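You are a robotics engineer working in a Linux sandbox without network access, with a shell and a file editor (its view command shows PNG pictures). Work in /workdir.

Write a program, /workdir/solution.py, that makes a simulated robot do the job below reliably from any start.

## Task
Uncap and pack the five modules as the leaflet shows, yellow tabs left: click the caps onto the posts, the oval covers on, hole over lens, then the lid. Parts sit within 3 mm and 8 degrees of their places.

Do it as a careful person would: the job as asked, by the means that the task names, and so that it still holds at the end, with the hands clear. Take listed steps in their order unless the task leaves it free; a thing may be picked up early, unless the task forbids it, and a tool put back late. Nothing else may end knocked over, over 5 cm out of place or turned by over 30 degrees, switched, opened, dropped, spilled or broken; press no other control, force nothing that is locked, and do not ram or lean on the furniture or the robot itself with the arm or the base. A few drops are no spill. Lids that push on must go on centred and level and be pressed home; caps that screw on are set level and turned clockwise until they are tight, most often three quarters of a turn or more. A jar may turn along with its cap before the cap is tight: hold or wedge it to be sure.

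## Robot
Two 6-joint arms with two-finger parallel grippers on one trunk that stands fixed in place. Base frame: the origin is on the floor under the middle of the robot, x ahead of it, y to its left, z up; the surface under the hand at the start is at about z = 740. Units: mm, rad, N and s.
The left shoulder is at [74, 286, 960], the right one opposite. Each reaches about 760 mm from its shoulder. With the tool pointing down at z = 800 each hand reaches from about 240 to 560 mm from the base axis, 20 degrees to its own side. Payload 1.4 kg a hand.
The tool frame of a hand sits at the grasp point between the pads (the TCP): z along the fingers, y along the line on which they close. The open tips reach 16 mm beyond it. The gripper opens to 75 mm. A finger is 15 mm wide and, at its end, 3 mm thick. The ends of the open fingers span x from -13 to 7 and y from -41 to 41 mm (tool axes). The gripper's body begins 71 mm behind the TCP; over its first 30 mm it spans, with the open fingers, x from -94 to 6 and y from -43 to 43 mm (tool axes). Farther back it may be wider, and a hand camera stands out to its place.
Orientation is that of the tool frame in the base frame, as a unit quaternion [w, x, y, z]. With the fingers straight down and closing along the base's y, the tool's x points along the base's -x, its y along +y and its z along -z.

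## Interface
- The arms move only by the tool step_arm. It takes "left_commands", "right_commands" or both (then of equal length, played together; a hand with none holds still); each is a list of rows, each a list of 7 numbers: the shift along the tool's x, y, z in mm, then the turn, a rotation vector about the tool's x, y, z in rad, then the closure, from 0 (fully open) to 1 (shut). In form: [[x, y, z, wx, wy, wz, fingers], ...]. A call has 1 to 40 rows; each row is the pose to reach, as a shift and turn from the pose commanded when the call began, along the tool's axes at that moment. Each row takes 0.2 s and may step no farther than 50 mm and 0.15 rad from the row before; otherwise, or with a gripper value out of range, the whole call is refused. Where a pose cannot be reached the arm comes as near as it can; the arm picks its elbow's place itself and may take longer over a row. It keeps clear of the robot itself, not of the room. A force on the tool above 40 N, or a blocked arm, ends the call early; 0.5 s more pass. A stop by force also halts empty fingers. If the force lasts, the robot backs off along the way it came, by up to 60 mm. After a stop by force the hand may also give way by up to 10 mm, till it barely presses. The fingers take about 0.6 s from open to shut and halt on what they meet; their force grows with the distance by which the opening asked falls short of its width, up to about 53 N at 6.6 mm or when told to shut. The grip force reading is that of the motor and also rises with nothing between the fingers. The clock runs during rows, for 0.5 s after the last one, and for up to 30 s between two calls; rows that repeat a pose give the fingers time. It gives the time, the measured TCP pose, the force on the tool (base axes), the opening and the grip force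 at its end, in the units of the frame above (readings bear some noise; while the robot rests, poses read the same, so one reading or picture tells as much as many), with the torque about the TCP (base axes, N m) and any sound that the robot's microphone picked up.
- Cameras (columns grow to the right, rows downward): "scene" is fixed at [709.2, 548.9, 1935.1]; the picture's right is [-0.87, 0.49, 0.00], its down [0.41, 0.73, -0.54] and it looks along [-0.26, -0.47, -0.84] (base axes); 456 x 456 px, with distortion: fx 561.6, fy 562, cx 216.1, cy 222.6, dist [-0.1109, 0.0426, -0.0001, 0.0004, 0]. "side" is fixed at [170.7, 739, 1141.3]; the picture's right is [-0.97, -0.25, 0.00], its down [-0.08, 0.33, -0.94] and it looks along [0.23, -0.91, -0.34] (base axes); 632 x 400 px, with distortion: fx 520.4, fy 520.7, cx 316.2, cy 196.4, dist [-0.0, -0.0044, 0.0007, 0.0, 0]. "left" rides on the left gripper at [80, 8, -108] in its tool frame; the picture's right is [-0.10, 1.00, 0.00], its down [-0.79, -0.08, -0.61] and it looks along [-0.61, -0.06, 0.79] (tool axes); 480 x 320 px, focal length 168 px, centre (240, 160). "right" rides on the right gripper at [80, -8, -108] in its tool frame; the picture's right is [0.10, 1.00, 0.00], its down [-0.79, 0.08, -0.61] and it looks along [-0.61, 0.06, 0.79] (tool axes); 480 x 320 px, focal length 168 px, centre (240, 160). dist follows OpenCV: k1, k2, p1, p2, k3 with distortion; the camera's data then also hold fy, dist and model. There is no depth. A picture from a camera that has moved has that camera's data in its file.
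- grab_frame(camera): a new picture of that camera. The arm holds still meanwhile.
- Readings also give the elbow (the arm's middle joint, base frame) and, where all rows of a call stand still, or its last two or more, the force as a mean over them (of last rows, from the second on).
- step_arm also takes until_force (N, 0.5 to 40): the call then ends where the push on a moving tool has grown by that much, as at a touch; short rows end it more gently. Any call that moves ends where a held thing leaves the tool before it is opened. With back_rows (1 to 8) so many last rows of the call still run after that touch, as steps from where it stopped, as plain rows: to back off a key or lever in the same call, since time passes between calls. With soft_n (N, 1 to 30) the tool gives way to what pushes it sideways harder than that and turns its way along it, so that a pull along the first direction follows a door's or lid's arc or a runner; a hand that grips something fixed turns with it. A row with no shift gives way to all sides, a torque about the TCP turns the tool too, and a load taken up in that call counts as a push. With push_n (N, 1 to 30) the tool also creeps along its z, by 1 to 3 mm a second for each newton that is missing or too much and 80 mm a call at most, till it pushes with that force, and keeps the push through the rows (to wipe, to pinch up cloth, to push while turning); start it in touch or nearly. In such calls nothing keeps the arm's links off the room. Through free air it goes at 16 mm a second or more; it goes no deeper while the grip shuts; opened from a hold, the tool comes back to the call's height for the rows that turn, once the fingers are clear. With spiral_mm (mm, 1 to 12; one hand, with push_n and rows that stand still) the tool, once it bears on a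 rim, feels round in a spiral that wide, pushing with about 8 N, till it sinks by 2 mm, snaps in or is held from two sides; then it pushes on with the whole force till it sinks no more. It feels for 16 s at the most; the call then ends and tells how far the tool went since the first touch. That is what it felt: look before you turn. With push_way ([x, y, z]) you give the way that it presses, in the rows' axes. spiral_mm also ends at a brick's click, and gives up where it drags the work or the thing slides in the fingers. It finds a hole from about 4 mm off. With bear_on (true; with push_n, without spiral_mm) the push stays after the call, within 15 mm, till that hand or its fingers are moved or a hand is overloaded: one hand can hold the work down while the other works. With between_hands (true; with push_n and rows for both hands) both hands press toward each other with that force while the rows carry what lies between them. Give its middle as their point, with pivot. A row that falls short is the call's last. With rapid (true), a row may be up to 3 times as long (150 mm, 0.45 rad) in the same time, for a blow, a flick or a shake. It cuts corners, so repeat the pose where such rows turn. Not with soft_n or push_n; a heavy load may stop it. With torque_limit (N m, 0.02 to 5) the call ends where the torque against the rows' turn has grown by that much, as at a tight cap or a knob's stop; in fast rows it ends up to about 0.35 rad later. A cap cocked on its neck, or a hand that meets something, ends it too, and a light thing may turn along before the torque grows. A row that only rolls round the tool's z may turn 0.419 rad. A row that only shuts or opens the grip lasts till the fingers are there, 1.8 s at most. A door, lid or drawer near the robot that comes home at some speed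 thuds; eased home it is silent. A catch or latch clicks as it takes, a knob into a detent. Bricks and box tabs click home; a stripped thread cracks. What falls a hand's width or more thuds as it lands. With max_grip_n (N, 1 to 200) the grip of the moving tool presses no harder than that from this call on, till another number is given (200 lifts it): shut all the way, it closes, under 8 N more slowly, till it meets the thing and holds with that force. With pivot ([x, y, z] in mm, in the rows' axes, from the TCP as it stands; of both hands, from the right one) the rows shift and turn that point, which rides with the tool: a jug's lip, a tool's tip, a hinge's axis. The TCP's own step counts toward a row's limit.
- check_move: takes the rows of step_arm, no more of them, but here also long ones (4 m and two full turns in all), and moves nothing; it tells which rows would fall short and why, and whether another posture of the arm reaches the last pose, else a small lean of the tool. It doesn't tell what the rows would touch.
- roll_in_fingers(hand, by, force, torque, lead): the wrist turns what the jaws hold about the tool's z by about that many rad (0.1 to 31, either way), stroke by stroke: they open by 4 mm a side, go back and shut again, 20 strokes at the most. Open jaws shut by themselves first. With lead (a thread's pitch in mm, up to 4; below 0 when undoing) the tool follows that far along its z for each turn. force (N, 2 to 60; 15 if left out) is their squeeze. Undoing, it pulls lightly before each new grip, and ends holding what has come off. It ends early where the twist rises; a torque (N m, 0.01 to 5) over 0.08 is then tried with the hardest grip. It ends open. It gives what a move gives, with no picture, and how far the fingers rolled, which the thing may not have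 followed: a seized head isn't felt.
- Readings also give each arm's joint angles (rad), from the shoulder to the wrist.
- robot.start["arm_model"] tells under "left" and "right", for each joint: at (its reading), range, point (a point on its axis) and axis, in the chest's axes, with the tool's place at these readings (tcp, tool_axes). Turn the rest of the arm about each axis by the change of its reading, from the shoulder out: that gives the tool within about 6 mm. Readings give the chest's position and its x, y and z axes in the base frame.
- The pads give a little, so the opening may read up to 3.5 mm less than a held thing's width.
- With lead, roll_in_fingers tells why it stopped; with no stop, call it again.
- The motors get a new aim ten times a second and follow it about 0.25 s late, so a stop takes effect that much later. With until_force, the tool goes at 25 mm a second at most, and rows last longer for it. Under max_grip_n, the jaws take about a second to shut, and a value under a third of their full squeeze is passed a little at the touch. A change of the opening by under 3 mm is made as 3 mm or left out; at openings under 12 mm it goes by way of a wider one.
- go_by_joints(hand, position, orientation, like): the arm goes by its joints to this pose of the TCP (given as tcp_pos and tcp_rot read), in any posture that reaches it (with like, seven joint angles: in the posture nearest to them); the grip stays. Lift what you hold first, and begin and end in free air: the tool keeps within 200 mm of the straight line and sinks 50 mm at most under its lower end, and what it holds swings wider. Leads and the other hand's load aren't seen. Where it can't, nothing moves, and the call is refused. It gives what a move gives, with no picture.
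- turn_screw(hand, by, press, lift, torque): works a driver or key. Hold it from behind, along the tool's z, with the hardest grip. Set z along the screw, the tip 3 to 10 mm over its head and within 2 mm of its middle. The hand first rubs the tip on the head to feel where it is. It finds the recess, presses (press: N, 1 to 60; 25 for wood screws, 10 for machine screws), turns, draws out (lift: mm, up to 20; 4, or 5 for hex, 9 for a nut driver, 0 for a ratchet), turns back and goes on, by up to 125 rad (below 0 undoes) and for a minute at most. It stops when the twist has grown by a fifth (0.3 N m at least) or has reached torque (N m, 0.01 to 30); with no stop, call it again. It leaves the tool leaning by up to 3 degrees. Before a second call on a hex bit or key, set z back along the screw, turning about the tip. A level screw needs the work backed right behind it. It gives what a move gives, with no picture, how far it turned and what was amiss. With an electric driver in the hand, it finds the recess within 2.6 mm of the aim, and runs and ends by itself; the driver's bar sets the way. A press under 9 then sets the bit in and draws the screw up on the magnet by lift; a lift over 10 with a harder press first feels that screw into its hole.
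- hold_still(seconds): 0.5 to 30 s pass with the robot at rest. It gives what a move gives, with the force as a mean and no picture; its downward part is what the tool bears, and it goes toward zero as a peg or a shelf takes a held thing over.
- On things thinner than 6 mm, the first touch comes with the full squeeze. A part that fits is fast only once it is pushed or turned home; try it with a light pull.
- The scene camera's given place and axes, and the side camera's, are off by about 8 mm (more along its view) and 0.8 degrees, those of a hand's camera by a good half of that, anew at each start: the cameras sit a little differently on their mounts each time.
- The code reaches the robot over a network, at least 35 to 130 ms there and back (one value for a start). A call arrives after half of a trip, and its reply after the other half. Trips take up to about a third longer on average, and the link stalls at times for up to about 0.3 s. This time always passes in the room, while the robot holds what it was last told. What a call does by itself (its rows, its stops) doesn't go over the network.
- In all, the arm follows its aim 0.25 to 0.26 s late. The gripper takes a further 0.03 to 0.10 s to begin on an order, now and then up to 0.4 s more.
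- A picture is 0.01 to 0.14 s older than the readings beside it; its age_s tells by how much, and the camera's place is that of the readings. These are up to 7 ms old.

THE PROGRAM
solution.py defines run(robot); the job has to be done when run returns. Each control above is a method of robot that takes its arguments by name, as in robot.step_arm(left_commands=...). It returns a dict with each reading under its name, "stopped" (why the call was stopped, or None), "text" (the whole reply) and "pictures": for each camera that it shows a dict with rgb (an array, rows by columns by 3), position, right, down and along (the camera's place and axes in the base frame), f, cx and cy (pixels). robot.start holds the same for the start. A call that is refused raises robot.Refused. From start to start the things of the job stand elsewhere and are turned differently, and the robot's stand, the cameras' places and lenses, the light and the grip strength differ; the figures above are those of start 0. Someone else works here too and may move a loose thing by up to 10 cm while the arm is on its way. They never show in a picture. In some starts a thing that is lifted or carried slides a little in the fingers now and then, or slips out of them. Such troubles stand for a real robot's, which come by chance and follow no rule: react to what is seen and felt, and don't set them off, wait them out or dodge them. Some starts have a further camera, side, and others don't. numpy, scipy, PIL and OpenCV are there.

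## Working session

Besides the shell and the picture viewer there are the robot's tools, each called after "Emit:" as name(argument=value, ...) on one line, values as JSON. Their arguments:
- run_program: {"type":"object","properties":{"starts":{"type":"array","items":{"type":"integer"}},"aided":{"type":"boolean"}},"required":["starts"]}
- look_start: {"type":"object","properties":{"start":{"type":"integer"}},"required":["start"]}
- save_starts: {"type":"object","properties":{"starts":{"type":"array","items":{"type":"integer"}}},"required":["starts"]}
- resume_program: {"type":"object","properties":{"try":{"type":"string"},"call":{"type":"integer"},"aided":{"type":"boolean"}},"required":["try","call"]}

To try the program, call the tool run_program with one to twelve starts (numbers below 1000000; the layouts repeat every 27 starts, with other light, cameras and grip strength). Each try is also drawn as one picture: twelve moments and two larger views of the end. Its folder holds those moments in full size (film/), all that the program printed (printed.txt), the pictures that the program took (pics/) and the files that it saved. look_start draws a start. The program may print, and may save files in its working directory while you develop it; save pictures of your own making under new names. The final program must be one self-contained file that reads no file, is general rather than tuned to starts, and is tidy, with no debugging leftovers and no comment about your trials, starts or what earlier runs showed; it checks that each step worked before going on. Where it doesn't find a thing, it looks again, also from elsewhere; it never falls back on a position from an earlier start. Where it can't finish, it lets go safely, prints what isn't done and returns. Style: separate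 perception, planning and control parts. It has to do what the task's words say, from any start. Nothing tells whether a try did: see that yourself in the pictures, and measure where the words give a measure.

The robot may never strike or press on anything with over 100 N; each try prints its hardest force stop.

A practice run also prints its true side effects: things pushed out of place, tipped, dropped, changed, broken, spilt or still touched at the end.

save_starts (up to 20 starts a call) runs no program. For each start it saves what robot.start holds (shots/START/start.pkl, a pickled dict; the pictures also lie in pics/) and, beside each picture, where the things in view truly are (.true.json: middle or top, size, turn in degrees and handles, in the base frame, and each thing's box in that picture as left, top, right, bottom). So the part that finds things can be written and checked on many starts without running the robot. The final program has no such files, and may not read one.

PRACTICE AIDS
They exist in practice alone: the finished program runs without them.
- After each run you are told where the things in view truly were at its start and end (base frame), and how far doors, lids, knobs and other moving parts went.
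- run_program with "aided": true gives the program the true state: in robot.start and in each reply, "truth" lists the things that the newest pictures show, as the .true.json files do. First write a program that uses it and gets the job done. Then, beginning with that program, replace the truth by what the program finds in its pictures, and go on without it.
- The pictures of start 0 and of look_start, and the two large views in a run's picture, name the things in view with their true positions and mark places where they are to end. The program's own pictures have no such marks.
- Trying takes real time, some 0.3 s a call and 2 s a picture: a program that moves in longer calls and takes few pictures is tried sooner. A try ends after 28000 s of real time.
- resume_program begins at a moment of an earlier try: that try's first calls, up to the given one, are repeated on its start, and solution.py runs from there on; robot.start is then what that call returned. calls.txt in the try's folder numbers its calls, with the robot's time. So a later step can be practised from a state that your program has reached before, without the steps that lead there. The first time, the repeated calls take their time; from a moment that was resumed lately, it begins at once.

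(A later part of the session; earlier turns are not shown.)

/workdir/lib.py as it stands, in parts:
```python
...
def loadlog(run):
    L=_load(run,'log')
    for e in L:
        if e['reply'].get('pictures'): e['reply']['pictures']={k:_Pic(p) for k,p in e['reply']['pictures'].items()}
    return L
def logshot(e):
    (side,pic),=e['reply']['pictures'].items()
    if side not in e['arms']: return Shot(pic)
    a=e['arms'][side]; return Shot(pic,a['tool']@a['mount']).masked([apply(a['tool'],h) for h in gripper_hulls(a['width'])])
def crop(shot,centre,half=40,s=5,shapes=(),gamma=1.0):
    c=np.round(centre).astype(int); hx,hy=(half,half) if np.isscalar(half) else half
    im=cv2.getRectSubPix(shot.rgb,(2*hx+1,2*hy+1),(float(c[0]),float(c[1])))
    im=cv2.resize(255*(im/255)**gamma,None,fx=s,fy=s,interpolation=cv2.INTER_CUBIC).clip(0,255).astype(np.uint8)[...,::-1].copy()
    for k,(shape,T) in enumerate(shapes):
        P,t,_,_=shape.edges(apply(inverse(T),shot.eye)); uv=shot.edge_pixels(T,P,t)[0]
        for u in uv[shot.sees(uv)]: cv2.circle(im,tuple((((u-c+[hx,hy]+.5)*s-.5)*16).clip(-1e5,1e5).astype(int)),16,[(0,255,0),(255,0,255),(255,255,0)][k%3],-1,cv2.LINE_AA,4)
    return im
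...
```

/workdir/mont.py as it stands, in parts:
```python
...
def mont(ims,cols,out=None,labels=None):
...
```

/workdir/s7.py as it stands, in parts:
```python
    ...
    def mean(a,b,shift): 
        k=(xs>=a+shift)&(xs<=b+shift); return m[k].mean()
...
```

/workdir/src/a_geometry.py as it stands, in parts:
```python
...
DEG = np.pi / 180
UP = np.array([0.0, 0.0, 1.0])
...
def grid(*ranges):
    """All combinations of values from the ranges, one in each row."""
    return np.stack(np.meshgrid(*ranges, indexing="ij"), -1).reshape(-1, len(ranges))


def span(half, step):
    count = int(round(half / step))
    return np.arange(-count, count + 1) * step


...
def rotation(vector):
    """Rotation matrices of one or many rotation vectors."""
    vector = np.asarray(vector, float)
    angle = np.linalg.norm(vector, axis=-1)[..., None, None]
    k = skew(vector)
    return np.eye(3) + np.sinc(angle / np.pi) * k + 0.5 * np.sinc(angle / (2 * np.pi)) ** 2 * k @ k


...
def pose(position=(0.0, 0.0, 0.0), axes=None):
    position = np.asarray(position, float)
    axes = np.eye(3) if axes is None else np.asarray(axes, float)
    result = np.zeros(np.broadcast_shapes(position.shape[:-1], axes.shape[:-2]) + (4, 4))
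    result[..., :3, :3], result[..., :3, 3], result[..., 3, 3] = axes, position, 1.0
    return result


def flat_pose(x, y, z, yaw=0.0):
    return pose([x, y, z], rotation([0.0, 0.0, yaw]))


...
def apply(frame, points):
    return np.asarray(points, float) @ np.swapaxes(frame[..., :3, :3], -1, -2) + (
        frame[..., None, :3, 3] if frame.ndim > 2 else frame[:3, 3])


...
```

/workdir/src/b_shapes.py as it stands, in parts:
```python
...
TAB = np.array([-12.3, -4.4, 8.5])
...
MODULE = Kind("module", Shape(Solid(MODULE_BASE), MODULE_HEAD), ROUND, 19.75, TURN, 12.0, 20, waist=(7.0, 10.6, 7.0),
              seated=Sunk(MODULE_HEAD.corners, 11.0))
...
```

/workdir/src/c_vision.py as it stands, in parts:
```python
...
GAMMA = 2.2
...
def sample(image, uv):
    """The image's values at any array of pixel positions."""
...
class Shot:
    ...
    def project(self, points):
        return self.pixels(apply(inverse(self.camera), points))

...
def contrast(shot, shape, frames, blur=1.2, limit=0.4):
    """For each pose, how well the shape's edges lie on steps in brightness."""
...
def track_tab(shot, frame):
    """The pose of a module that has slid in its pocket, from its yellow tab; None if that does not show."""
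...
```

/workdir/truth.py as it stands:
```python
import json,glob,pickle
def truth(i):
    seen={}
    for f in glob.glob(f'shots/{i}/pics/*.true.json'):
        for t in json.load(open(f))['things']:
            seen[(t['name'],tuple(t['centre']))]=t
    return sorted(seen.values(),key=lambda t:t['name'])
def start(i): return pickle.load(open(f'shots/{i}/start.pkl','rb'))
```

```bash
cd /workdir && grep -v "plate \|cal \|mount" runs/049_start545/dev.txt | awk '/checkpoint 2[0-9][0-9] /{f=1} f' | sed -n 1,260p | grep -v "survey\|hovering\|arrived\|settled\|in hand" | cut -c1-170 | head -150
```

```text
checkpoint 210 cpu 75
  plan capped module left cost 0.0 final False lean 0 askew -0 open 36.8 None
    212 recognise capped module [294.2 330.1 749.7] yaw 2 err [ 0.3 -2.9  1.7] yaw -0.0 
    214 sight capped module [293.7 330.7 750.5] yaw 2 err [-0.3 -2.3  2.5] yaw -0.0 
    216 sight capped module [293.3 331.4 751.1] yaw 2 err [-0.7 -1.6  3.1] yaw -0.0 
   # 218 step_arm None ['heard: pop']
    closed 24.8 expected 24.8
    220 held cap [292.3 330.6 785.4] yaw 2 err [-2.9 -2.4  4.8] yaw 0.0 
  deliver cap 4 cost 0.3 True
    222 held cap [462.1  71.6 783.5] yaw 45 err [-0.8  0.6  1.9] yaw 0.0 
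    224 held cap [471.6  66.9 782.7] yaw 45 err [-0.4 -0.   1.1] yaw 0.0 
    226 held cap [471.7  67.  782.5] yaw 45 err [-0.4  0.   0.9] yaw 0.0 
    228 held cap [471.7  66.9 782.5] yaw 45 err [-1.3  0.   0.9] yaw -0.0 
    230 held cap [471.9  66.9 782.7] yaw 45 err [-1.1 -0.1  1.1] yaw -0.0 
    232 held cap [471.6  67.1 782.4] yaw 45 err [-1.4  0.2  0.8] yaw -0.0 
    234 held cap [472.   67.1 782.7] yaw 45 err [-1.1  0.2  1.1] yaw 0.0 
checkpoint 235 cpu 78
    237 held cap [471.6  67.2 781.9] yaw 45 err [-1.4  0.3  0.3] yaw 0.0 
    DIP cap [0. 0.] calls 16 [-1.1 -3.9 10.9 -0.7  0.6 -0. ] 11.1 
    239 held cap [470.9  67.7 785.8] yaw 45 err [-1.1  0.8  3.2] yaw 0.0 
   # 240 step_arm None ['heard: snap']
    241 held cap [471.7  67.8 782.9] yaw 45 err [-1.3 -0.1  1.3] yaw -0.0 
    243 held cap [471.8  67.9 782.9] yaw 45 err [-1.2 -0.   1.3] yaw 0.0 
    245 held cap [471.7  67.8 782.8] yaw 45 err [-1.3 -0.1  1.2] yaw 0.0 
    247 held cap [471.7  67.8 782.8] yaw 45 err [-1.3 -0.1  1.2] yaw 0.0 
    249 held cap [471.7  67.6 782.9] yaw 45 err [-1.3 -0.3  1.3] yaw -0.0 
    251 held cap [471.7  67.5 782.9] yaw 45 err [-1.3 -0.4  1.3] yaw 0.0 
checkpoint 252 cpu 79
checkpoint 255 cpu 79
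checkpoint 255 cpu 79
   found module [0.15] of 10
checkpoint 264 cpu 81
  plan capped module left cost 0.0 final False lean 0 askew -0 open 36.8 None
    266 recognise capped module [356.8 283.7 749.8] yaw 20 err [-1.2 -2.3  1.8] yaw 0.0 
    268 sight capped module [356.7 284.  751.2] yaw 20 err [-1.3 -2.1  3.2] yaw -0.0 
    270 sight capped module [356.3 284.2 751.7] yaw 20 err [-1.7 -1.8  3.7] yaw -0.0 
    closed 24.0 expected 24.8
    276 held capped module [353.4 284.  773. ] yaw 19 err [-2.6 -2.   5. ] yaw -0.0 
  meeting [380.   0. 870.] [-0.17  0.96  0.22]
    279 held capped module [384.5  -0.8 869.3] yaw -19 err [-0.4  1.8  1.5] yaw -0.0 
    taker sees [-0.54  0.52  0.3   0.03 -0.13  5.01] [0.2  0.12 2.8 ]
    taker sees [-1.29 -0.03  0.2   0.03 -0.17  5.28] [0.21 0.11 2.56]
    touch: gap -0.5 holder moved [-0.39 -0.04 -0.59] [ 0.3 -4.7 -1.4] [1.8 3.8 1.9]
    taker sees [ 0.97  0.73  0.74  0.04 -0.17  4.5 ] [0.14 0.11 0.3 ]
    closed 24.0 expected 24.8
    push 6 [ 1.4 -0.6  2.1] [379.06  24.71 875.31] 24.0
   # 295 step_arm None ['heard: pop']
    push 11 [ 0.8 -1.1  1.1] [377.44  29.19 876.21] 24.0
    299 held cap [370.5  58.8 881.1] yaw -19 err [-1.5  2.   1.1] yaw -0.0 
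  deliver cap 2 cost 0.9 True
    302 held cap [467.9 -18.9 780. ] yaw -135 err [0.9 1.1 1.4] yaw -0.0 
    304 held cap [473.4 -22.  775.4] yaw -135 err [0.4 1.1 1.8] yaw 0.0 
    307 held cap [471.8 -20.5 776.7] yaw -135 err [0.8 1.5 2.1] yaw 0.0 
checkpoint 307 cpu 85
    309 held cap [469.  -18.3 769.4] yaw -135 err [1.  1.6 0.8] yaw -0.0 
    DIP cap [0. 0.] calls 8 [-0.  -1.2 -1.6 -0.5  0.5 -0.1] -1.4 
    push 8 [-1.8  0.6 10.2] [469.07 -19.78 775.79] 23.2
   # 312 step_arm None ['heard: snap']
    push 14 [-4.5  3.7 15.9] [468.27 -19.61 773.41] 23.2
    314 held cap [470.2 -19.1 761.8] yaw -135 err [0.3 0.9 0.2] yaw -0.0 
    DOWN cap [-0.4  0.2  0.1 -0.4 -0.3  0.2] 0.2 1
checkpoint 316 cpu 85
    closed 13.6 expected 14.5
    stands [ 1.49 -1.83  2.67]
    344 recognise module [316.3  36.1 741. ] yaw -5 err [-0.8  0.1  1. ] yaw -1.5 front 1.00
checkpoint 344 cpu 87
  plan capped module left cost 0.0 final False lean 0 askew -0 open 36.8 None
    346 recognise capped module [414.  340.4 750. ] yaw 9 err [-2.  -3.7  2. ] yaw -0.0 
    348 sight capped module [413.2 342.8 751.5] yaw 9 err [-2.8 -1.2  3.5] yaw 0.0 
    350 sight capped module [413.1 343.2 751.5] yaw 9 err [-2.9 -0.9  3.5] yaw -0.0 
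    closed 24.8 expected 24.8
    358 held capped module [414.8 343.1 775.4] yaw 9 err [-3.3 -0.9  4.4] yaw -0.0 
  meeting [380.   0. 870.] [-0.17  0.96  0.22]
    361 held capped module [381.6  -0.  866.2] yaw -20 err [-1.1  1.6  1.5] yaw 0.0 
    taker sees [ -0.46   0.48  -0.48   0.02  -0.03 120.2 ] [0.16 0.22 2.8 ]
    taker sees [ -0.79   0.04   0.11   0.01  -0.1  121.31] [0.15 0.19 2.57]
    touch: gap -0.8 holder moved [-0.57  0.06  0.09] [ 0.3 -4.5 -2.4] [ 2.8  2.3 -2.8]
    taker sees [  1.7    0.86   0.94   0.01  -0.1  121.5 ] [0.14 0.11 0.3 ]
    closed 24.0 expected 24.8
    push 6 [ 1.7 -1.1 -2.4] [377.85  26.83 875.66] 24.8
   # 376 step_arm None ['heard: pop']
    push 11 [ 3.7 -0.4 -3.3] [377.43  31.15 876.15] 24.8
    380 held cap [371.1  58.4 882.3] yaw -19 err [-1.   1.6  1.4] yaw 0.0 
  deliver cap 1 cost 2.9 True
    383 held cap [470.8 -65.8 784.9] yaw 75 err [-0.2 -0.8  1.3] yaw 0.0 
    385 held cap [469.6 -65.  774.1] yaw 75 err [-0.4 -0.   1.5] yaw -0.0 
    392 held cap [476.5 -69.1 778.7] yaw 75 err [-0.6  0.   2.1] yaw 0.0 
    394 held cap [470.5 -64.5 776.9] yaw 75 err [-0.5 -0.5  1.3] yaw -0.0 
    397 held cap [471.1 -64.8 775.7] yaw 75 err [ 0.2 -0.7  1.1] yaw 0.0 
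checkpoint 397 cpu 90
    399 held cap [468.5 -62.6 769.9] yaw 75 err [-0.4 -0.5  1.3] yaw 0.0 
    DIP cap [0. 0.] calls 17 [ 1.2  1.9 -1.1  0.9  1.6 -0. ] -0.7 
    push 8 [-0.7  0.3 11.6] [471.03 -64.67 776.67] 24.4
   # 402 step_arm None ['heard: snap']
    push 14 [-6.4  4.7 16.5] [469.76 -63.71 774.1 ] 24.4
    404 held cap [469.8 -65.5 763.3] yaw 75 err [-0.2 -0.5  1.6] yaw -0.0 
    DOWN cap [-1.3 -0.1  1.6  0.8 -0.1 -0.4] 1.7 1
checkpoint 406 cpu 90
    closed 13.6 expected 16.3
    stands [ 2.51 -2.38  2.65]
    436 recognise module [318.4  98.4 740.8] yaw -58 err [-0.6  0.4  0.8] yaw 1.3 front 1.00
checkpoint 436 cpu 92
  plan capped module left cost 0.0 final False lean 0 askew -0 open 36.8 None
    438 recognise capped module [296.7 224.4 750.3] yaw -5 err [-2.3 -1.6  2.3] yaw 0.0 
    440 sight capped module [297.1 225.  751.8] yaw -5 err [-1.9 -1.   3.8] yaw -0.0 
    442 sight capped module [297.  225.3 752.2] yaw -5 err [-2.  -0.7  4.2] yaw 0.0 
    closed 24.0 expected 24.8
    447 held capped module [292.6 226.4 773.1] yaw -5 err [-3.4 -0.5  4.1] yaw 0.0 
  meeting [380.   0. 870.] [-0.17  0.96  0.22]
    450 held capped module [383.4   0.4 872. ] yaw -20 err [-0.4  1.9  1.2] yaw 0.0 
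    taker sees [ 0.03  0.39  0.36  0.28 -0.02 78.16] [0.17 0.14 2.8 ]
    taker sees [-0.57  0.14 -0.1   0.24 -0.07 79.07] [0.16 0.14 2.55]
    touch: gap 0.2 holder moved [-0.73  0.14 -0.46] [-2.7 -6.   2.2] [1.  3.1 2.5]
    taker sees [ 1.15  0.63 -0.29  0.24 -0.07 79.92] [0.14 0.11 0.3 ]
    closed 24.0 expected 24.8
    push 6 [ 2.1 -0.3  1.2] [377.87  25.95 878.14] 24.0
   # 464 step_arm None ['heard: pop']
    push 11 [1.2 0.1 1. ] [376.62  29.85 878.59] 24.0
    468 held cap [372.3  58.5 885.7] yaw -19 err [-1.8  1.7  1.8] yaw 0.0 
  deliver cap 0 cost 0.8 False
    stands [ 2.27 -2.59  3.4 ]
    478 recognise cap [276.5 -43.6 742.6] yaw -100 err [-0.5  0.4  2. ] yaw -0.0 
    closed 13.6 expected 14.5
    stands [3.42 1.35 0.63]
    504 recognise module [537.6 139.7 740.5] yaw -26 err [-1.4 -0.3  0.5] yaw -2.0 front 1.00
checkpoint 504 cpu 99
  plan cap right cost 0.3 final True lean 0 askew -0 open 36.8 [ 470.08 -109.21  761.7 ]
    510 recognise cap [277.3 -43.9 742.3] yaw -100 err [0.3 0.1 1.7] yaw 0.0 
    512 sight cap [276.9 -43.8 742.6] yaw -100 err [-0.1  0.2  2. ] yaw -0.0 
    514 sight cap [276.8 -43.9 742.7] yaw -100 err [-0.2  0.1  2.1] yaw 0.0 
    closed 23.6 expected 24.8
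    518 held cap [276.  -44.9 764.7] yaw -100 err [-1.   0.1  3.1] yaw -0.0 
  deliver cap 0 cost 0.5 True
    521 held cap [ 471.2 -112.7  788.7] yaw -180 err [-0.9  0.3  0.1] yaw -0.0 
    523 held cap [ 472.3 -108.5  776. ] yaw -180 err [-0.7  0.5  1.4] yaw -0.0 
checkpoint 523 cpu 103
    525 held cap [ 469.1 -109.6  767.6] yaw -180 err [-0.8  0.5  2. ] yaw 0.0 
    DIP cap [0. 0.] calls 5 [ 1.   0.4 -3.4  0.5 -0.7  0.1] -3.3 
    push 8 [4.  0.6 7.8] [ 469.62 -108.98  777.71] 23.2
   # 528 step_arm None ['heard: snap']
    push 14 [-2.1 -1.9 11.4] [ 469.33 -109.12  775.43] 23.2
    530 held cap [ 469.1 -109.6  762.8] yaw -180 err [-0.9  0.4  1.2] yaw -0.0 
    DOWN cap [1.  0.4 1.1 0.  0.2 0.1] 1.2 1
checkpoint 532 cpu 104
checkpoint 532 cpu 104
  plan module right cost 0.7 final True lean 0 askew 0 open 26.0 [394.93 -86.68 750.99]
    534 recognise module [316.2 -20.3 741.3] yaw -121 err [-0.8  0.7  1.3] yaw 0.7 front 1.00
    536 sight module [316.2 -20.6 741.3] yaw -120 err [-0.7  0.4  1.3] yaw 1.6 front 1.00
    538 sight module [315.8 -20.8 740.9] yaw -122 err [-1.1  0.3  0.9] yaw 0.3 front 1.00
    closed 13.6 expected 14.1
```

```bash
cd /workdir && grep -v "plate \|cal \|mount" runs/049_start543/dev.txt | awk '/checkpoint 7[0-9][0-9] /{f=1} f' | grep -v "hovering\|arrived\|settled\|in hand" | cut -c1-150 | head -120
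```

```text
checkpoint 707 cpu 108
    709 held cover [342.8 -20.1 766.1] yaw -92 err [ 0.6 -0.1  0.2] yaw -0.9 front 1.10
    DIP cover [0. 0.] calls 11 [ 1.1 -0.9 -5.1 -9.5 -1.1  0.1] -3.0 true [ 0  0 10] yaw -91 -93 tilt 11 1 mod [343 -20 761]
    push 8 [2.6 2.4 3.6] [345.26 -18.25 782.67] 16.8
    push 14 [ 1.9  2.7 10.1] [345.51 -18.82 781.72] 16.8
   # 713 step_arm None ['heard: snap']
    push 19 [ 2.8  1.7 14.4] [345.43 -19.15 780.34] 16.8
    715 held cover [345.7 -19.2 761.8] yaw -90 err [ 0.7 -0.2 -0.1] yaw -0.7 front 1.10
    DOWN cover [-0.8  0.6 -1.2  0.6  0.4  0.4] -1.1 1
checkpoint 717 cpu 109
checkpoint 717 cpu 109
  plan cover right cost 0.4 final False lean 0 askew 0 open 29.1 [ 275. -180.  740.]
    719 recognise cover [ 402.8 -343.7  751.5] yaw 56 err [0.8 2.3 3.6] yaw 1.3 front 0.73
    721 sight cover [ 402.5 -345.6  752.3] yaw 56 err [0.5 0.4 4.4] yaw 1.2 front 1.07
    723 sight cover [ 402.6 -345.8  752.5] yaw 56 err [0.6 0.2 4.6] yaw 0.9 front 1.41
    closed 16.8 expected 17.1
    727 held cover [ 402.3 -345.5  776. ] yaw 56 err [0.3 0.5 4.1] yaw -0.0 front 1.41
  deliver cover 0 cost 0.4 False
    stands [-1.2   0.64  3.08]
    736 recognise cover [ 273.3 -179.2  742.9] yaw 39 err [ 0.3 -0.2  3. ] yaw -1.0 front 2.01
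checkpoint 736 cpu 112
  plan cover right cost 0.8 final True lean 15 askew 0 open 29.1 [345.18  13.65 762.98]
    739 recognise cover [ 274.6 -179.8  743.5] yaw 39 err [ 1.6 -0.8  3.6] yaw -0.9 front 2.46
    741 sight cover [ 275.  -180.2  743.2] yaw 39 err [ 2.  -1.3  3.3] yaw -0.5 front 2.76
    743 sight cover [ 275.1 -180.2  743.4] yaw 39 err [ 2.1 -1.2  3.5] yaw -0.5 front 3.08
    closed 16.8 expected 17.1
    747 held cover [ 274.8 -178.8  765.8] yaw 39 err [ 1.8 -0.8  3.9] yaw -0.7 front 3.08
  deliver cover 3 cost 0.3 True
    750 held cover [382.2  83.1 760.2] yaw -90 err [-1.8 -0.9  2.3] yaw -0.9 front 3.08
    foot [ 2.47  0.08 -2.56] tips 5.4 [2.8 2.1 7.9]
    755 inspect True 751.0 module [343.3  15.9 751. ] yaw -89 err [ 0.3 -0.1 -0. ] yaw 3.0 front 1.00
    757 held cover [342.3  16.8 787. ] yaw -88 err [ 1.1 -0.2  0. ] yaw -0.5 front 3.08
    759 held cover [345.6  18.  777.3] yaw -89 err [ 1.4 -0.   0.3] yaw -0.8 front 3.08
checkpoint 759 cpu 116
    761 held cover [345.2  16.8 771.7] yaw -89 err [ 1.  -0.2 -0.2] yaw -0.9 front 3.08
    DIP cover [0. 0.] calls 5 [-0.8  1.9  0.5 -8.8 -0.2  0.1] 2.4 true [ 2  1 16] yaw -88 -92 tilt 9 2 mod [343  16 761]
    763 held cover [344.2  14.9 780.8] yaw -89 err [ 1.  -1.   0.9] yaw -0.9 front 3.08
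    765 held cover [343.7  15.  778.7] yaw -89 err [ 0.5 -1.   0.8] yaw -0.9 front 3.08
    772 held cover [346.5  15.4 776.1] yaw -89 err [ 1.3 -0.5  1.1] yaw -0.1 front 3.08
    775 held cover [344.6  16.7 775.8] yaw -89 err [ 1.4 -0.2  0.8] yaw -0.8 front 3.08
    782 held cover [347.7  19.  777.8] yaw -89 err [0.5 0.  0.9] yaw 0.0 front 3.08
    784 held cover [345.1  16.3 775.6] yaw -89 err [ 1.  -0.7  0.7] yaw -0.0 front 3.08
checkpoint 784 cpu 117
    786 held cover [342.6  13.6 765.7] yaw -89 err [ 0.5 -0.3  0.7] yaw -0.1 front 3.08
    DIP cover [0. 0.] calls 24 [  1.5  -1.4  -5.5 -10.3  -1.4  -0.1] -3.3 true [1 0 9] yaw -89 -94 tilt 10 0 mod [342  14 761]
    push 8 [2.1 1.2 5.1] [339.04  14.33 785.47] 16.8
    push 14 [2.5 1.6 9. ] [338.81  14.53 785.45] 16.8
    push 19 [ 1.7 -0.2 11.6] [338.06  14.23 784.72] 16.8
   # 791 step_arm None ['heard: snap']
    push 23 [ 2.3  2.9 17.9] [337.13  12.98 783.03] 16.8
    793 held cover [344.4  14.4 762.1] yaw -90 err [ 1.4 -0.6  0.2] yaw 0.0 front 3.08
    DOWN cover [-0.8 -0.7 -0.9  0.7  0.5  0. ] -0.8 1
checkpoint 795 cpu 117
checkpoint 795 cpu 117
  plan cover right cost 0.4 final False lean 0 askew 0 open 29.1 [ 275. -180.  740.]
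    797 recognise cover [ 306.2 -332.7  743. ] yaw 124 err [1.2 0.3 3.2] yaw 1.3 front 0.85
    799 sight cover [ 306.4 -333.   743.8] yaw 124 err [ 1.4 -0.   4. ] yaw 1.1 front 1.16
    801 sight cover [ 306.4 -333.4  744. ] yaw 124 err [ 1.4 -0.4  4.1] yaw 0.7 front 1.49
    closed 16.8 expected 17.1
    806 held cover [ 308.1 -334.1  766.2] yaw 124 err [ 0.2 -0.1  3.4] yaw -0.3 front 1.49
  deliver cover 0 cost 0.4 False
    stands [-2.61  0.55  3.43]
    816 recognise cover [ 272.  -179.8  742.7] yaw 20 err [ 0.  -0.8  2.9] yaw 0.0 front 1.97
checkpoint 816 cpu 121
  plan cover right cost 0.3 final True lean 0 askew 0 open 29.1 [345.17 -53.55 762.98]
    819 recognise cover [ 272.8 -179.7  742.8] yaw 19 err [ 0.8 -0.7  2.9] yaw -1.4 front 2.40
    821 sight cover [ 272.9 -179.9  743.3] yaw 19 err [ 0.9 -0.9  3.4] yaw -0.5 front 2.74
    823 sight cover [ 273.  -180.1  743.3] yaw 20 err [ 1.  -1.2  3.4] yaw -0.1 front 3.09
    closed 16.8 expected 17.3
    828 held cover [ 272.3 -180.1  766.1] yaw 20 err [ 0.3 -0.2  2.3] yaw -0.2 front 3.09
  deliver cover 1 cost 0.6 True
    831 held cover [283.8 -53.9 750.3] yaw -90 err [-0.2  0.1  2.5] yaw -0.8 front 3.09
    foot [ 1.23  0.09 -2.31] tips 4.0 [-2.4 -2.5  7.4]
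    836 inspect False 751.0 module [344.9 -52.7 751. ] yaw -86 err [ 1.9 -0.7 -0. ] yaw 4.0 front 1.00
    838 inspect False 751.0 module [344.9 -52.7 751. ] yaw -86 err [ 1.9 -0.7 -0. ] yaw 4.0 front 1.00
    840 inspect False 751.0 module [344.9 -52.7 751. ] yaw -86 err [ 1.9 -0.7 -0. ] yaw 4.0 front 1.00

TROUBLE the module is not in its seat
checkpoint 840 cpu 125
    stands [-1.21 -0.26  0.11]
    850 recognise cover [274.3 -21.9 743. ] yaw 20 err [ 0.3 -0.9  3.1] yaw -0.2 front 3.58
   found module [] of 11
    858 survey lid [ 242.1 -356.2  739.3] yaw 91  
    858 survey cover [273.7 -22.3 743.8] yaw 21 err [-0.3 -1.3  4. ] yaw 0.6 front 3.58
    858 survey cover [ 464.1 -472.4  741.6] yaw 20 err [4.1 4.6 1.8] yaw -0.9 front 0.15
    858 survey cover [ 472.2 -318.5  747.6] yaw 173 err [ 1.2  0.5 -0.3] yaw 5.9 front 0.33
   found module [] of 21
    892 survey lid [ 243.6 -356.6  737.3] yaw 91  
    892 survey cover [273.6 -23.7 744.5] yaw 22 err [-0.4 -2.7  4.7] yaw 2.4 front 3.58
    892 survey cover [ 462.1 -478.   742.7] yaw 21 err [ 2.1 -1.   2.9] yaw -0.1 front 0.15
    892 survey cover [ 471.  -320.8  748.8] yaw 167 err [-0.  -1.8  1. ] yaw -0.1 front 0.33
   found module [] of 35
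    926 survey lid [ 242.6 -356.6  739.2] yaw 91  
    926 survey cover [273.8 -22.4 745.3] yaw 21 err [-0.2 -1.5  5.4] yaw 1.3 front 3.58
    926 survey cover [ 461.7 -475.6  741.6] yaw 18 err [1.7 1.4 1.7] yaw -2.6 front 0.15
    926 survey cover [ 471.1 -319.6  750.9] yaw 167 err [ 0.1 -0.6  3.1] yaw 0.4 front 0.33
checkpoint 926 cpu 145

TROUBLE no module is in sight
checkpoint 926 cpu 145
   found module [0.22] of 11
    934 survey lid [ 242.6 -356.6  739.2] yaw 91  
    934 survey cover [273.5 -22.4 744.7] yaw 20 err [-0.5 -1.4  4.9] yaw 0.2 front 3.58
    934 survey cover [ 461.7 -475.6  741.6] yaw 18 err [1.7 1.4 1.7] yaw -2.6 front 0.15
    934 survey cover [ 470.8 -317.3  748.2] yaw 173 err [-0.2  1.7  0.3] yaw 6.4 front 0.33
    934 survey module [437.   89.4 750.3] yaw 117 err [94.  40.4 -0.7] yaw -152.0 front 0.00
checkpoint 934 cpu 148
  plan module left cost 0.8 final False lean 0 askew 0 open 26.0 [275. 140. 740.]

TROUBLE the module is not where it was
checkpoint 943 cpu 151
   found module [0.19] of 12
    952 survey lid [ 242.6 -356.6  739.2] yaw 91  
    952 survey cover [274.5 -18.7 744.4] yaw 21 err [0.5 2.3 4.5] yaw 0.6 front 3.58
    952 survey cover [ 461.4 -472.2  740.1] yaw 18 err [1.4 4.8 0.3] yaw -3.3 front 0.15
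    952 survey cover [ 470.8 -317.3  748.2] yaw 173 err [-0.2  1.7  0.3] yaw 6.4 front 0.33
    952 survey module [422.4 -84.5 750.1] yaw 15 err [76.4  1.5 -0.9] yaw 105.1 front 1.00
checkpoint 952 cpu 153
  plan module right cost 3.6 final True lean 22 askew 0 open 26.0 [345.17 -53.55 750.98]
    956 recognise module [420.  -75.4 751.1] yaw 41 err [74.  10.6  0.1] yaw 130.8 front 1.00
```

```bash
cd /workdir && cat src/d_scene.py; sed -n 30,60p lib.py
```

```text
# ======================================================================================
# Perception: what is where
# ======================================================================================

LOOSE = np.array([5.0, 5.0, 2.0, 0.008, 0.008, 0.2])       # the doubt about a thing that lies somewhere
PROPPED = np.array([5.0, 5.0, 3.0, 0.1, 0.04, 0.2])         # about a long one that has fallen on something
SEATED = np.array([1.5, 1.5, 1.5, 0.02, 0.02, 0.1])        # and about one that was just put in its place
SMALL_KINDS = (CAPPED, MODULE, CAP, COVER, OVERTURNED_COVER)
BENCH = ((150.0, -600.0), (780.0, 580.0))


class Thing:
    """A part of the job, with its pose and the covariance of that pose."""

    def __init__(self, kind, frame, kinds=None, score=1.0):
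        self.kind, self.pose, self.seat = kind, frame, None
        self.kinds, self.score = kinds or (kind,), score    # what it may yet turn out to be, and how well it showed
        self.front = 0.0                                    # the evidence that it faces as the pose has it
        self.home = False                                   # whether it is known to be fast in its seat
        self.failures = self.presses = 0
        self.propped = kind.long and frame[2, 3] > TABLE_Z + 2
        self.doubt()

    def doubt(self, spread=None):
        spread = spread if spread is not None else PROPPED if self.propped else LOOSE
        self.covariance = np.diag(np.square(spread)) if np.ndim(spread) == 1 else spread
        self.seen_from = None

    @property
    def place(self):
        return self.pose[:3, 3]

    @property
    def level(self):
        """Its pose without the slight tilt that stems from errors of sight."""
        return self.pose if self.propped and self.seat is None else flat_pose(*self.place, yaw_of(self.pose))

    @property
    def hull(self):
        return apply(self.pose, self.kind.shape.corners)

    @property
    def footing(self):
        """The height of the highest side of its foot."""
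        return self.place[2] + np.max(np.abs(self.pose[2, :2]) * self.kind.size[:2])

    @property
    def block(self):
        half_x, half_y, radius = self.kind.size if self.seat is None else self.kind.waist
        block = Block(self.pose, half_x, half_y, self.kind.height, radius)
        if self.kind is BLISTER:
            return Hollowed(block, [Block(self.pose @ frame, POCKET_HALF, POCKET_HALF, 40, 8.2) for frame in POCKETS])
        return block

    def lies_in(self, blister):
        return blister is not self and (np.abs(apply(inverse(blister.pose), self.place)[:2]) < blister.kind.size[:2]).all()

    def refine(self, shot, reach=0.0, turns=(0.0,), shape=None, enough=0.6):
        """Take in one more shot; false if the thing does not show where it should."""
        shape = shape or (self.kind.shape if self.seat is None else self.kind.seated)
        start = self.pose
        if reach:
            start = search_near([shot], shape, start, reach, turns, limit=0.1 if self.kind is LID else 0.4)[1]
        if self.kind is LID and reach > 10:
            start = slide_lid(shot, start)
        expected = self.pose @ flat_pose(0, 0, 0, yaw_of(inverse(self.pose) @ start))
        spin = np.kron(np.eye(2), expected[:3, :3].T @ self.pose[:3, :3])
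        drift = 0.3 + 0.008 * np.linalg.norm(shot.eye - self.seen_from) if self.seen_from is not None else 0.0
        covariance = spin @ self.covariance @ spin.T + np.diag(np.square([drift, drift, drift, 1e-3, 1e-3, 4e-3]))
        fit = fit_shape(shot, shape, start, covariance, expected, (3, 2, 1.5), 2.5 if self.kind is LID else 5.0)
        if fit.share < enough or fit.matched < 8:
            return False
        if not self.kind.period:
            fit.pose = fit.pose @ flat_pose(0, 0, 0, -yaw_of(inverse(expected) @ fit.pose))
        self.pose, self.seen_from = fit.pose, shot.eye
        self.covariance = np.linalg.inv(np.linalg.inv(covariance) + fit.information)
        return True

    def shows_seated(self, shot):
        """Whether the thing shows in its seat, fully down and facing the right way; its pose is brought up to date."""
        if self.kind is MODULE:
            frame = track_tab(shot, self.pose)
            frame = None if frame is None else turn_about_tab(shot, frame)
            if frame is None or np.linalg.norm((frame - self.pose)[:3, 3]) > 6:
                return False
            self.pose = frame
            return True
        height = self.place[2]
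        self.doubt(SEATED)
        if not self.refine(shot, 2, span(12 * DEG, 6 * DEG) if self.kind is COVER else [0]):
            return False
        if self.kind is BLISTER:
            if self.footing > height + 2.0:
                return False
            self.pose = flat_pose(*self.place[:2], height, yaw_of(self.pose))
            self.doubt(SEATED * [1, 1, 0.03, 0.03, 0.03, 1])
            self.refine(shot)
        return self.kind is not COVER or ring_evidence(shot, self.pose) > -0.05

    def find_front(self, shot, least=0.0):
        """Turn the pose of a module or a cover if the thing proves to face another way."""
        turn = tab_turn(shot, self.pose) if self.kind is MODULE else None
        if turn is not None:
            self.front = 1.0
        elif self.kind is COVER:
            self.front += ring_evidence(shot, self.pose)
            turn, self.front = np.pi * (self.front < 0), abs(self.front)
        if turn is not None and abs(turn) > least:
            spin = np.kron(np.eye(2), rotation(turn * UP))
            self.pose, self.covariance = self.pose @ flat_pose(0, 0, 0, turn), spin.T @ self.covariance @ spin


class Scene:
    """The fixtures and the things on the bench."""

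    def __init__(self):
        self.plate, self.leaflet, self.things, self.trays = None, None, [], []
        self.strangers = []     # the room taken by what has turned up where nothing was known to be

    def count(self, *kinds):
        return sum(thing.kind in kinds for thing in self.things)

    def forget(self, *things):
        self.things = [thing for thing in self.things if thing not in things]

    def loose(self, *kinds):
        return [thing for thing in self.things if thing.kind in kinds and thing.seat is None]

    def seated(self, kind, seat=0):
        return next((thing for thing in self.things if thing.kind is kind and thing.seat == seat), None)

    def seat_pose(self, kind, seat):
        if kind is BLISTER:
            return self.plate @ NEST
        if kind is CAP:
            return raised(self.plate @ POSTS[seat], CAP_ON_POST)
        if kind is COVER:
            return raised(self.seat_pose(MODULE, seat), COVER_ON_MODULE)
        blister = self.seated(BLISTER).level
        return raised(blister, LID_ON_BLISTER) if kind is LID else blister @ POCKETS[seat]

    # ---- obstacles

    def floors(self):
        """The level surfaces above the table on which a thing may stand."""
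        return ([Block(frame, *half, TRAY_FLOOR) for frame, half in self.trays]
                + [Block(self.plate @ pose([-41.25, 0, 0]), 68, 119, PLATE_TOP)])

    def floor_at(self, place):
        point = np.r_[place[:2], TABLE_Z + 1]
        for blister in self.things:
            if blister.kind is BLISTER and Thing(CAP, pose(point)).lies_in(blister):
                return blister.place[2] + POCKET_FLOOR
        return TABLE_Z + max([2 * block.half[2] for block in self.floors() if block.distance(point) < 0], default=0)

    def resting(self, kind, frame):
        """The pose in which a long thing lies at this place, on whatever is under it."""
        xy = grid(span(kind.size[0] - 4, 4), span(kind.size[1] - 4, 4))
        columns = apply(frame, np.column_stack([xy, 0 * xy[:, 0]]))[:, None] + np.outer(np.arange(0.5, 40), UP)
        filled = np.any([block.distance(columns) < 0 for block in self.floors() + self.blocks()], axis=0)
        heights = (filled * np.arange(1, 41)).max(1)
        plane = linprog([1, 0, 0], -np.column_stack([np.ones(len(xy)), xy]), -heights, bounds=(None, None)).x
        return frame @ pose(plane[0] * UP, rotation([np.arctan(plane[2]), -np.arctan(plane[1]), 0]))

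    def tray_walls(self):
        wall = TRAY_RIM / 2
        return [block for frame, (half_x, half_y) in self.trays for side in (-1, 1)
                for block in (Block(frame @ pose([side * (half_x - wall), 0, 0]), wall, half_y, TRAY_HEIGHT),
                              Block(frame @ pose([0, side * (half_y - wall), 0]), half_x, wall, TRAY_HEIGHT))]

    def blocks(self, without=()):
        """What stands above the floors."""
        if self.plate is None:
            return []
        blocks = [thing.block for thing in self.things if thing not in without] + self.tray_walls() + self.strangers
        blocks += [Block(self.plate @ frame, 12.6, 12.6, POST_HEIGHT, 12.6) for frame in POSTS]
        for side in (-1, 1):
            blocks.append(Block(self.plate @ pose([-75, side * 80.5, PLATE_TOP]), 22.5, 9.5, 5))
            blocks.append(Block(self.plate @ pose([-41.25, side * 131, 0]), 13, 13, 7))
        leaflet, half = (self.leaflet, LEAFLET_HALF) if self.leaflet is not None else (self.plate @ pose([70, 0, 0]), 330)
        blocks.append(Block(leaflet @ LEAFLET_FACE @ pose([0, 0, -12]), LEAFLET_SLANT / 2 + 6, half + 6, 18))
        blocks.append(Block(leaflet @ pose([90, 0, 0]), 88, half + 3, 4))
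        return blocks

    # ---- what a camera should see

    def landmark(self):
        """The plate with what is fixed on it, as one shape, and the bodies that may hide it."""
        parts = [PLATE_RIM] + [Placed(POST, frame) for k, frame in enumerate(POSTS) if not self.seated(CAP, k)]
        parts += [Placed(Shape(Solid([CAP_BODY[0] + CAP_ON_POST * UP, CAP_BODY[1] + CAP_ON_POST * UP,
                                      stack(circle(12.62, 1.6), [(0, 0)])[0]], 30, BLUE),
                               Placed(CAP_DISC, pose(CAP_ON_POST * UP))), frame)
                  for k, frame in enumerate(POSTS) if self.seated(CAP, k)]
        blister = self.seated(BLISTER)
        if blister:
            rims = [rim for k, rim in enumerate(POCKET_RIMS) if not self.seated(MODULE, k)]
            parts.append(Placed(Shape(FLANGE, *rims), inverse(self.plate) @ blister.pose))
        else:
            parts.append(BRACKETS)
        hulls = [self.cover_of(thing) for thing in self.things
                 if thing.seat is None or thing.kind not in (CAP, BLISTER)]
        return Shape(*parts), hulls

    def cover_of(self, thing):
        half_x, half_y, _ = thing.kind.size
        if thing.kind.long:
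            return apply(thing.pose, box_corners((-half_x, -half_y, 0), (half_x, half_y, thing.kind.height)))
        return thing.hull

    def clutter(self, thing):
        """The small bodies that could hide this thing or be mistaken for its outline."""
        hulls = [other.hull for other in self.things if not other.kind.long and other is not thing]
        hulls += [apply(self.plate @ frame, POST.corners) for frame in POSTS]
        return [hull for hull in hulls if thing.kind.long or np.hypot(*(hull.mean(0) - thing.place)[:2]) > 10]

    def fixtures(self):
        hulls = [apply(self.plate, PLATE_RIM.corners)] + [apply(self.plate @ frame, POST.corners) for frame in POSTS]
        return hulls + ([apply(self.leaflet, LEAFLET.corners)] if self.leaflet is not None else [])

    # ---- finding things

    def find_leaflet(self, shots):
        steps = grid(np.arange(50, 260, 6.0), span(180, 12), [0], [0], [0], span(24 * DEG, 2 * DEG))
        frames = self.plate @ step_pose(steps)
        scores = sum(contrast(shot, LEAFLET, frames, blur=3.0, limit=0.2) for shot in shots) / len(shots)
        if scores.max() > 0.03:
            self.leaflet = search_near(shots, LEAFLET, frames[scores.argmax()], 12, span(2 * DEG, DEG), 2.0, limit=0.2)[1]

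    def find_trays(self, shots):
        self.trays, ground = [], Map(*BENCH, TABLE_Z + TRAY_HEIGHT)
        for half in TRAY_SIZES:
            known = [Block(frame, x, y, TRAY_HEIGHT).corners for frame, (x, y) in self.trays]
            score, frame = ground.match([shot.masked(self.fixtures() + known, 4) for shot in shots], half, RED, 0.05)
            if score > 0.25:
                rim = Rim(rounded_box(*half, 0, 8.0), 0, TRAY_HEIGHT, RED, BRIGHT)
                self.trays.append((search_near(shots, rim, frame, 5, span(1.5 * DEG, 0.5 * DEG))[1], half))

    def confirm(self, shots):
        """Forget the loose things that do not show where they were."""
        for thing in self.loose(BLISTER, LID, *SMALL_KINDS):
            thing.doubt()
            views = [shot.masked(self.clutter(thing), 1) for shot in self.nearest(shots, thing.pose)]
            if views and not any(thing.refine(shot, 5, enough=0.7) for shot in views):
                self.forget(thing)

    @staticmethod
    def nearest(shots, frame):
        """The three closest shots with a free view of this place."""
        return sorted((shot for shot in shots if shot.share_seen(CAPPED.shape, frame) > 0.9),
                      key=lambda shot: np.linalg.norm(shot.eye - frame[:3, 3]))[:3]

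    def find_in_pockets(self, shots):
        """Look for modules that sit as they should in pockets which were thought to be empty."""
        for seat in range(5) if self.seated(BLISTER) else ():
            module = Thing(MODULE, self.seat_pose(MODULE, seat))
            module.seat = seat
            if not self.seated(MODULE, seat) and sum(map(module.shows_seated, self.nearest(shots, module.pose))) > 1:
                module.home = True
                self.things.append(module)

    def find_long(self, shots, kind, lead=None):
        """Look for the blister or the lid on the bare table, then on whatever it may have fallen on at the lead."""
        things, walls = [self.cover_of(thing) for thing in self.things], [block.corners for block in self.tray_walls()]
        look = (0.15, POCKET_RIMS) if kind is BLISTER else (0.008, ())
        clear = [shot.masked(things + walls + self.fixtures() + [block.corners for block in self.floors()], 1) for shot in shots]
        score, frame = Map((90, BENCH[0][1]), (680, 350), TABLE_Z + kind.height).match(clear, kind.size[:2], GREY, *look)
        dbg('   long', kind.name, '%.2f' % score, frame[:2, 3], '%.0f' % (yaw_of(frame) / DEG))  # DEV
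        if score > (0.2 if kind is BLISTER else 0.33):
            self.things.append(Thing(kind, frame))
        elif lead is not None:
            clear = [shot.masked(things + (walls + self.fixtures()[1:]) * (kind is LID), 1) for shot in shots]
            maps = [Map(lead[:2] - 150, lead[:2] + 150, TABLE_Z + floor + kind.height) for floor in (0, 7, 14, 21)]
            score, frame = max((ground.match(clear, kind.size[:2], GREY, *look, 100) for ground in maps), key=lambda pair: pair[0])
            dbg('   long near', kind.name, '%.2f' % score, frame[:2, 3], '%.0f' % (yaw_of(frame) / DEG))  # DEV
            if score > 0.16:
                self.things.append(Thing(kind, self.resting(kind, frame)))

    def find_small(self, shots, wanted):
        """Look for modules, caps and covers; wanted tells how many of each kind are missing."""
        kinds, ground = tuple(kind for kind in wanted if wanted[kind] > 0), Map(*BENCH, TABLE_Z + 14)
        hulls = [apply(self.leaflet, LEAFLET.corners)] if self.leaflet is not None else []
        shots = [shot.masked(hulls) for shot in shots]
        taken = [thing.place for thing in self.things if not thing.kind.long] + [(self.plate @ post)[:3, 3] for post in POSTS]
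        tried, found = [], []
        for spot in (spot for shot in shots[::-1] if kinds for spot in ground.dark_spots(shot)):
            if all(np.hypot(*(spot - other)[:2]) > gap for others, gap in ((taken, 17), (tried, 5)) for other in others):
                tried.append(spot)
                frame = flat_pose(*spot[:2], self.floor_at(spot))
                thing = self.identify(self.nearest(shots, frame), frame, kinds)
                if thing and all(np.hypot(*(thing.place - other)[:2]) > 15 for other in taken):
                    found.append(thing)
                    taken.append(thing.place)
        for kind in kinds:
            alike = [thing for thing in found if kind is (COVER if thing.kind is OVERTURNED_COVER else thing.kind)]
            dbg('   found', kind.name, np.array([t.score for t in alike]), 'of', len(tried))  # DEV
            self.things += sorted(alike, key=lambda thing: -thing.score)[:wanted[kind]]

    def note_strangers(self, shot, place):
        """Look for small things that someone has put near this place; true if there are any."""
        known, count = [thing.place for thing in self.things if not thing.kind.long and thing.place[2] < place[2] + 30], len(self.strangers)
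        for spot in Map(place[:2] - 90, place[:2] + 90, place[2] + 10).dark_spots(shot):
            if np.hypot(*(spot - place)[:2]) < 42 and all(np.hypot(*(spot - other)[:2]) > 15 for other in known):
                found = self.identify([shot], flat_pose(*spot[:2], self.floor_at(spot)), (MODULE, CAP, CAPPED, COVER))
                dbg('    stranger', spot, found and (found.kind.name, found.score))  # DEV
                self.strangers += [found.block] if found and found.score > 0.2 else []
        return len(self.strangers) > count

    def identify(self, shots, frame, kinds, reach=9.0):
        """The small thing of one of these kinds that shows best near the frame, or None."""
        best = None
        for kind in kinds if shots else ():
            shape = COVER_BODY if kind is COVER else kind.shape
            turns = np.arange(0, np.pi if kind.period else 1e-3, 20 * DEG)
            starts = [search_near([shot], shape, frame, reach, turns, 1.5, blur=0.8)[1] for shot in shots]
            scores, fits = zip(*[match(shot, shape, flat_pose(*start[:2, 3], self.floor_at(start[:3, 3]), yaw_of(start)))
                                 for shot, start in zip(shots, starts)])
            fit = fits[int(np.argmax(scores))]
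            if np.mean(scores) > (best.score if best else 0.12) and fit.share > 0.72:
                rings = [contrast(shot, COVER_RING, np.array([each.pose, each.pose @ HALF_TURN]), blur=0.6, limit=1.0).max()
                         for shot, each in zip(shots, fits)]
                best = Thing(OVERTURNED_COVER if kind is COVER and max(rings) < 0.28 else kind, fit.pose, kinds, np.mean(scores))
                best.find_front(shots[int(np.argmax(scores))])
        return best
        P,t,_,_=shape.edges(apply(inverse(T),shot.eye)); uv=shot.edge_pixels(T,P,t)[0]
        for u in uv[shot.sees(uv)]: cv2.circle(im,tuple((((u-c+[hx,hy]+.5)*s-.5)*16).clip(-1e5,1e5).astype(int)),16,[(0,255,0),(255,0,255),(255,255,0)][k%3],-1,cv2.LINE_AA,4)
    return im
def shape_ba(make,p,ps,views,iters=4,reach=(3,2,1.5,1.5),faint=5,verbose=True):
    """views: list of [shot,pose,spread,expected]"""
    p=np.array(p,float); p0=p.copy(); ps=np.array(ps,float)
    for it in range(iters):
        sh0=make(p); shs=[make(p+1e-3*np.eye(len(p))[k]) for k in range(len(p))]
        H=np.diag(1/ps**2); g=(p-p0)/ps**2; allr=[]; shares=[]
        for v in views:
            shot,T,sp,ex=v[:4]; f=fit_shape(shot,sh0,T,sp,ex,reaches=(reach[min(it,len(reach)-1)],1.5),faintest=faint); v[1]=T=f.pose; shares.append(f.share)
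            eye=apply(inverse(T),shot.eye); P,t,ch,po=sh0.edges(eye); uv,n,_=shot.edge_pixels(T,P,t); seen=shot.sees(uv)
            off=np.zeros(len(uv)); h=np.zeros(len(uv))
            for k in np.unique(ch[seen]):
                m=seen&(ch==k); off[m],h[m]=find_edges(shot.channels[k],uv[m],n[m],reach[min(it,len(reach)-1)],po[m])
            w=(h>faint)*np.minimum(1,h/(3*faint))/(1+(off/.8)**2)**2/.4**2
            Js=[]
            for s in shs:
                Q=s.edges(eye)[0]; d=((shot.project(apply(T,Q))-uv)*n).sum(1)/1e-3 if len(Q)==len(P) else np.zeros(len(P)); Js.append(np.where(abs(d)<20,d,0))
            Js=np.array(Js).T
            Jp=np.array([((shot.project(apply(T@step_pose(1e-4*e),P))-uv)*n).sum(1)/1e-4 for e in np.eye(6)]).T
            A=Jp.T@(Jp*w[:,None])+np.diag(1/np.square(sp)); B=Js.T@(Jp*w[:,None]); gp=Jp.T@(w*-off)+pose_step(inverse(ex)@T)/np.square(sp)
            H=H+Js.T@(Js*w[:,None])-B@np.linalg.solve(A,B.T); g=g+Js.T@(w*-off)-B@np.linalg.solve(A,gp); allr.append(off[h>faint])
        p=p-np.linalg.solve(H,g)
        if verbose and it in(0,iters-1): print(it,p,'mad %.2f share %.2f'%(1.48*np.median(abs(np.concatenate(allr))),np.mean(shares)))
    if verbose: print('  sd',np.sqrt(np.diag(np.linalg.inv(H))))
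    return p
def show_views(views,shape,n=24,half=30,s=4,cols=6,gamma=.6,out='v/a.png',step=1):
    mont([crop(v[0],v[0].project(apply(v[1],shape.corners.mean(0))),half,s,[(shape,v[1])],gamma) for v in views[::step][:n]],cols,out)
def last_pics(run,n=6,cols=2,s=1.5,skip=0,box=None,gamma=1.,out='v/a.png'):
    P=[e for e in loadlog(run) if e['name']=='grab_frame']; P=P[len(P)-n-skip:len(P)-skip]; ims=[]
```

```bash
cd /workdir && cat > t1.py <<'EOF'
from lib import *
import sys
L={e['n']:e for e in loadlog('049_start543')}
ims=[];lab=[]
for n in (836,838,840,755):
    e=L[n]; sh=logshot(e); T=flat_pose(344.9,-52.7,751,-86*DEG) if n!=755 else flat_pose(343.3,15.9,751,-89*DEG)
    ims.append(crop(sh,sh.project(apply(T,[0,0,10])),(40,34),5,[],0.7)); lab.append(str(n))
    fr=track_tab(sh,T); print(n, None if fr is None else (fr-T)[:3,3], [ (t['centre'],t['yaw'],t['tilt']) for t in e['reply']['truth'] if t['name'].startswith('sample') and abs(t['centre'][1]-T[1,3])<10])
    point = apply(T, TAB)
    uv = sh.project(point) + grid(span(8, 0.4), span(8, 0.4)) * sh.focal / np.linalg.norm(sh.eye - point)
    red, green, blue = (np.maximum(sample(sh.rgb, uv), 1).T / 255) ** GAMMA
    yellow = red + green - blue * np.median((red + green) / blue)
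    weights = np.clip(yellow / yellow.max() - 0.25, 0, 0.35)
    head = sample(sh.rgb, sh.project(apply(T, grid([-3, 0, 3], [-5, 0, 5], [13, 18])))).mean(1)
    bright = np.percentile(red + green, 90)
    print('  yellow/bright %.2f count %d head %.2f'%(yellow.max()/bright,np.count_nonzero(weights),2 * (np.median(head) / 255) ** GAMMA/bright), sh.eye)
    if fr is not None:
        turns = span(36 * DEG, DEG); frames = fr @ pose(TAB, rotation(turns[:, None] * UP)) @ pose(-TAB)
        print('  score',contrast(sh, MODULE.seated, frames, blur=0.6, limit=1.0).max())
mont(ims,2,'v/a.png',lab)
EOF
python t1.py; grep -n "inspect" runs/049_start543/dev.txt | cut -c1-120
```

```text
836 [-0.95  1.11  0.  ] [([343.0, -52.0, 761.0], -90.0, 0)]
  yellow/bright 0.29 count 75 head 0.05 [ 237.35 -132.24  831.05]
  score 0.2351361002240862
838 [0.8  2.51 0.  ] [([343.0, -52.0, 761.0], -90.0, 0)]
  yellow/bright 0.16 count 126 head 0.04 [ 239.25 -130.97  832.32]
  score 0.21235311031341553
840 [-0.45  2.05  0.  ] [([343.0, -52.0, 761.0], -90.0, 0)]
  yellow/bright 0.20 count 105 head 0.05 [ 238.16 -131.2   833.13]
  score 0.20475792001794885
755 [-1.24 -1.28  0.  ] [([343.0, 16.0, 761.0], -92.0, 0)]
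  yellow/bright 0.31 count 75 head 0.01 [266.27 -70.57 855.05]
  score 0.535066670841641
87:    133 inspect True 750.0 blister [345.2 -19.9 750. ] yaw 90 err [-0.8  0.1 -0. ] yaw -0.0 
395:    556 inspect True 751.0 module [347.4 -86.1 751. ] yaw -89 err [ 1.4 -0.1 -0. ] yaw 1.0 front 1.00
421:    581 inspect True 751.0 module [344.9 -52.7 751. ] yaw -86 err [ 1.9 -0.7 -0. ] yaw 5.0 front 1.00
447:    625 inspect True 751.0 module [345.8 -20.  751. ] yaw -89 err [ 1.8 -1.  -0. ] yaw 2.0 front 1.00
470:    651 inspect True 751.0 module [344.4  14.7 751. ] yaw -90 err [ 1.4 -1.3 -0. ] yaw 2.0 front 1.00
493:    678 inspect True 751.0 module [344.8  48.5 751. ] yaw -89 err [ 1.8 -0.5 -0. ] yaw 2.0 front 1.00
510:    697 inspect True 751.0 module [344.3 -18.5 751. ] yaw -92 err [ 0.3  0.5 -0. ] yaw -1.0 front 1.00
573:    755 inspect True 751.0 module [343.3  15.9 751. ] yaw -89 err [ 0.3 -0.1 -0. ] yaw 3.0 front 1.00
652:    836 inspect False 751.0 module [344.9 -52.7 751. ] yaw -86 err [ 1.9 -0.7 -0. ] yaw 4.0 front 1.00
654:    838 inspect False 751.0 module [344.9 -52.7 751. ] yaw -86 err [ 1.9 -0.7 -0. ] yaw 4.0 front 1.00
656:    840 inspect False 751.0 module [344.9 -52.7 751. ] yaw -86 err [ 1.9 -0.7 -0. ] yaw 4.0 front 1.00
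803:    1115 inspect True 751.0 module [346.1 -54.4 751. ] yaw -88 err [ 2.1 -1.4 -0. ] yaw 3.0 front 1.00
843:    1161 inspect False 751.0 module [346.1 -54.4 751. ] yaw -88 err [ 2.1 -1.4 -0. ] yaw 3.0 front 1.00
845:    1163 inspect False 751.0 module [346.1 -54.4 751. ] yaw -88 err [ 2.1 -1.4 -0. ] yaw 3.0 front 1.00
847:    1165 inspect False 751.0 module [346.1 -54.4 751. ] yaw -88 err [ 2.1 -1.4 -0. ] yaw 3.0 front 1.00
960:    1401 inspect True 751.0 module [344.9 -53.2 751. ] yaw -87 err [ 1.9 -1.2 -0. ] yaw 2.0 front 1.00
979:    1429 inspect False 751.0 module [344.9 -53.2 751. ] yaw -87 err [ 1.9 -1.2 -0. ] yaw 2.0 front 1.00
981:    1431 inspect False 751.0 module [344.9 -53.2 751. ] yaw -87 err [ 1.9 -1.2 -0. ] yaw 2.0 front 1.00
983:    1433 inspect False 751.0 module [344.9 -53.2 751. ] yaw -87 err [ 1.9 -1.2 -0. ] yaw 2.0 front 1.00
1085:    1668 inspect True 751.0 module [345.6 -52.8 751. ] yaw -89 err [ 1.6 -0.8 -0. ] yaw 2.0 front 1.00
1106:    1692 inspect False 751.0 module [345.6 -52.8 751. ] yaw -89 err [ 1.6 -0.8 -0. ] yaw 2.0 front 1.00
1108:    1694 inspect False 751.0 module [345.6 -52.8 751. ] yaw -89 err [ 1.6 -0.8 -0. ] yaw 2.0 front 1.00
1110:    1696 inspect False 751.0 module [345.6 -52.8 751. ] yaw -89 err [ 1.6 -0.8 -0. ] yaw 2.0 front 1.00
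1167:    1786 inspect True 751.0 module [345.1 -53.5 751. ] yaw -86 err [ 1.1 -1.5 -0. ] yaw 4.0 front 1.00
```

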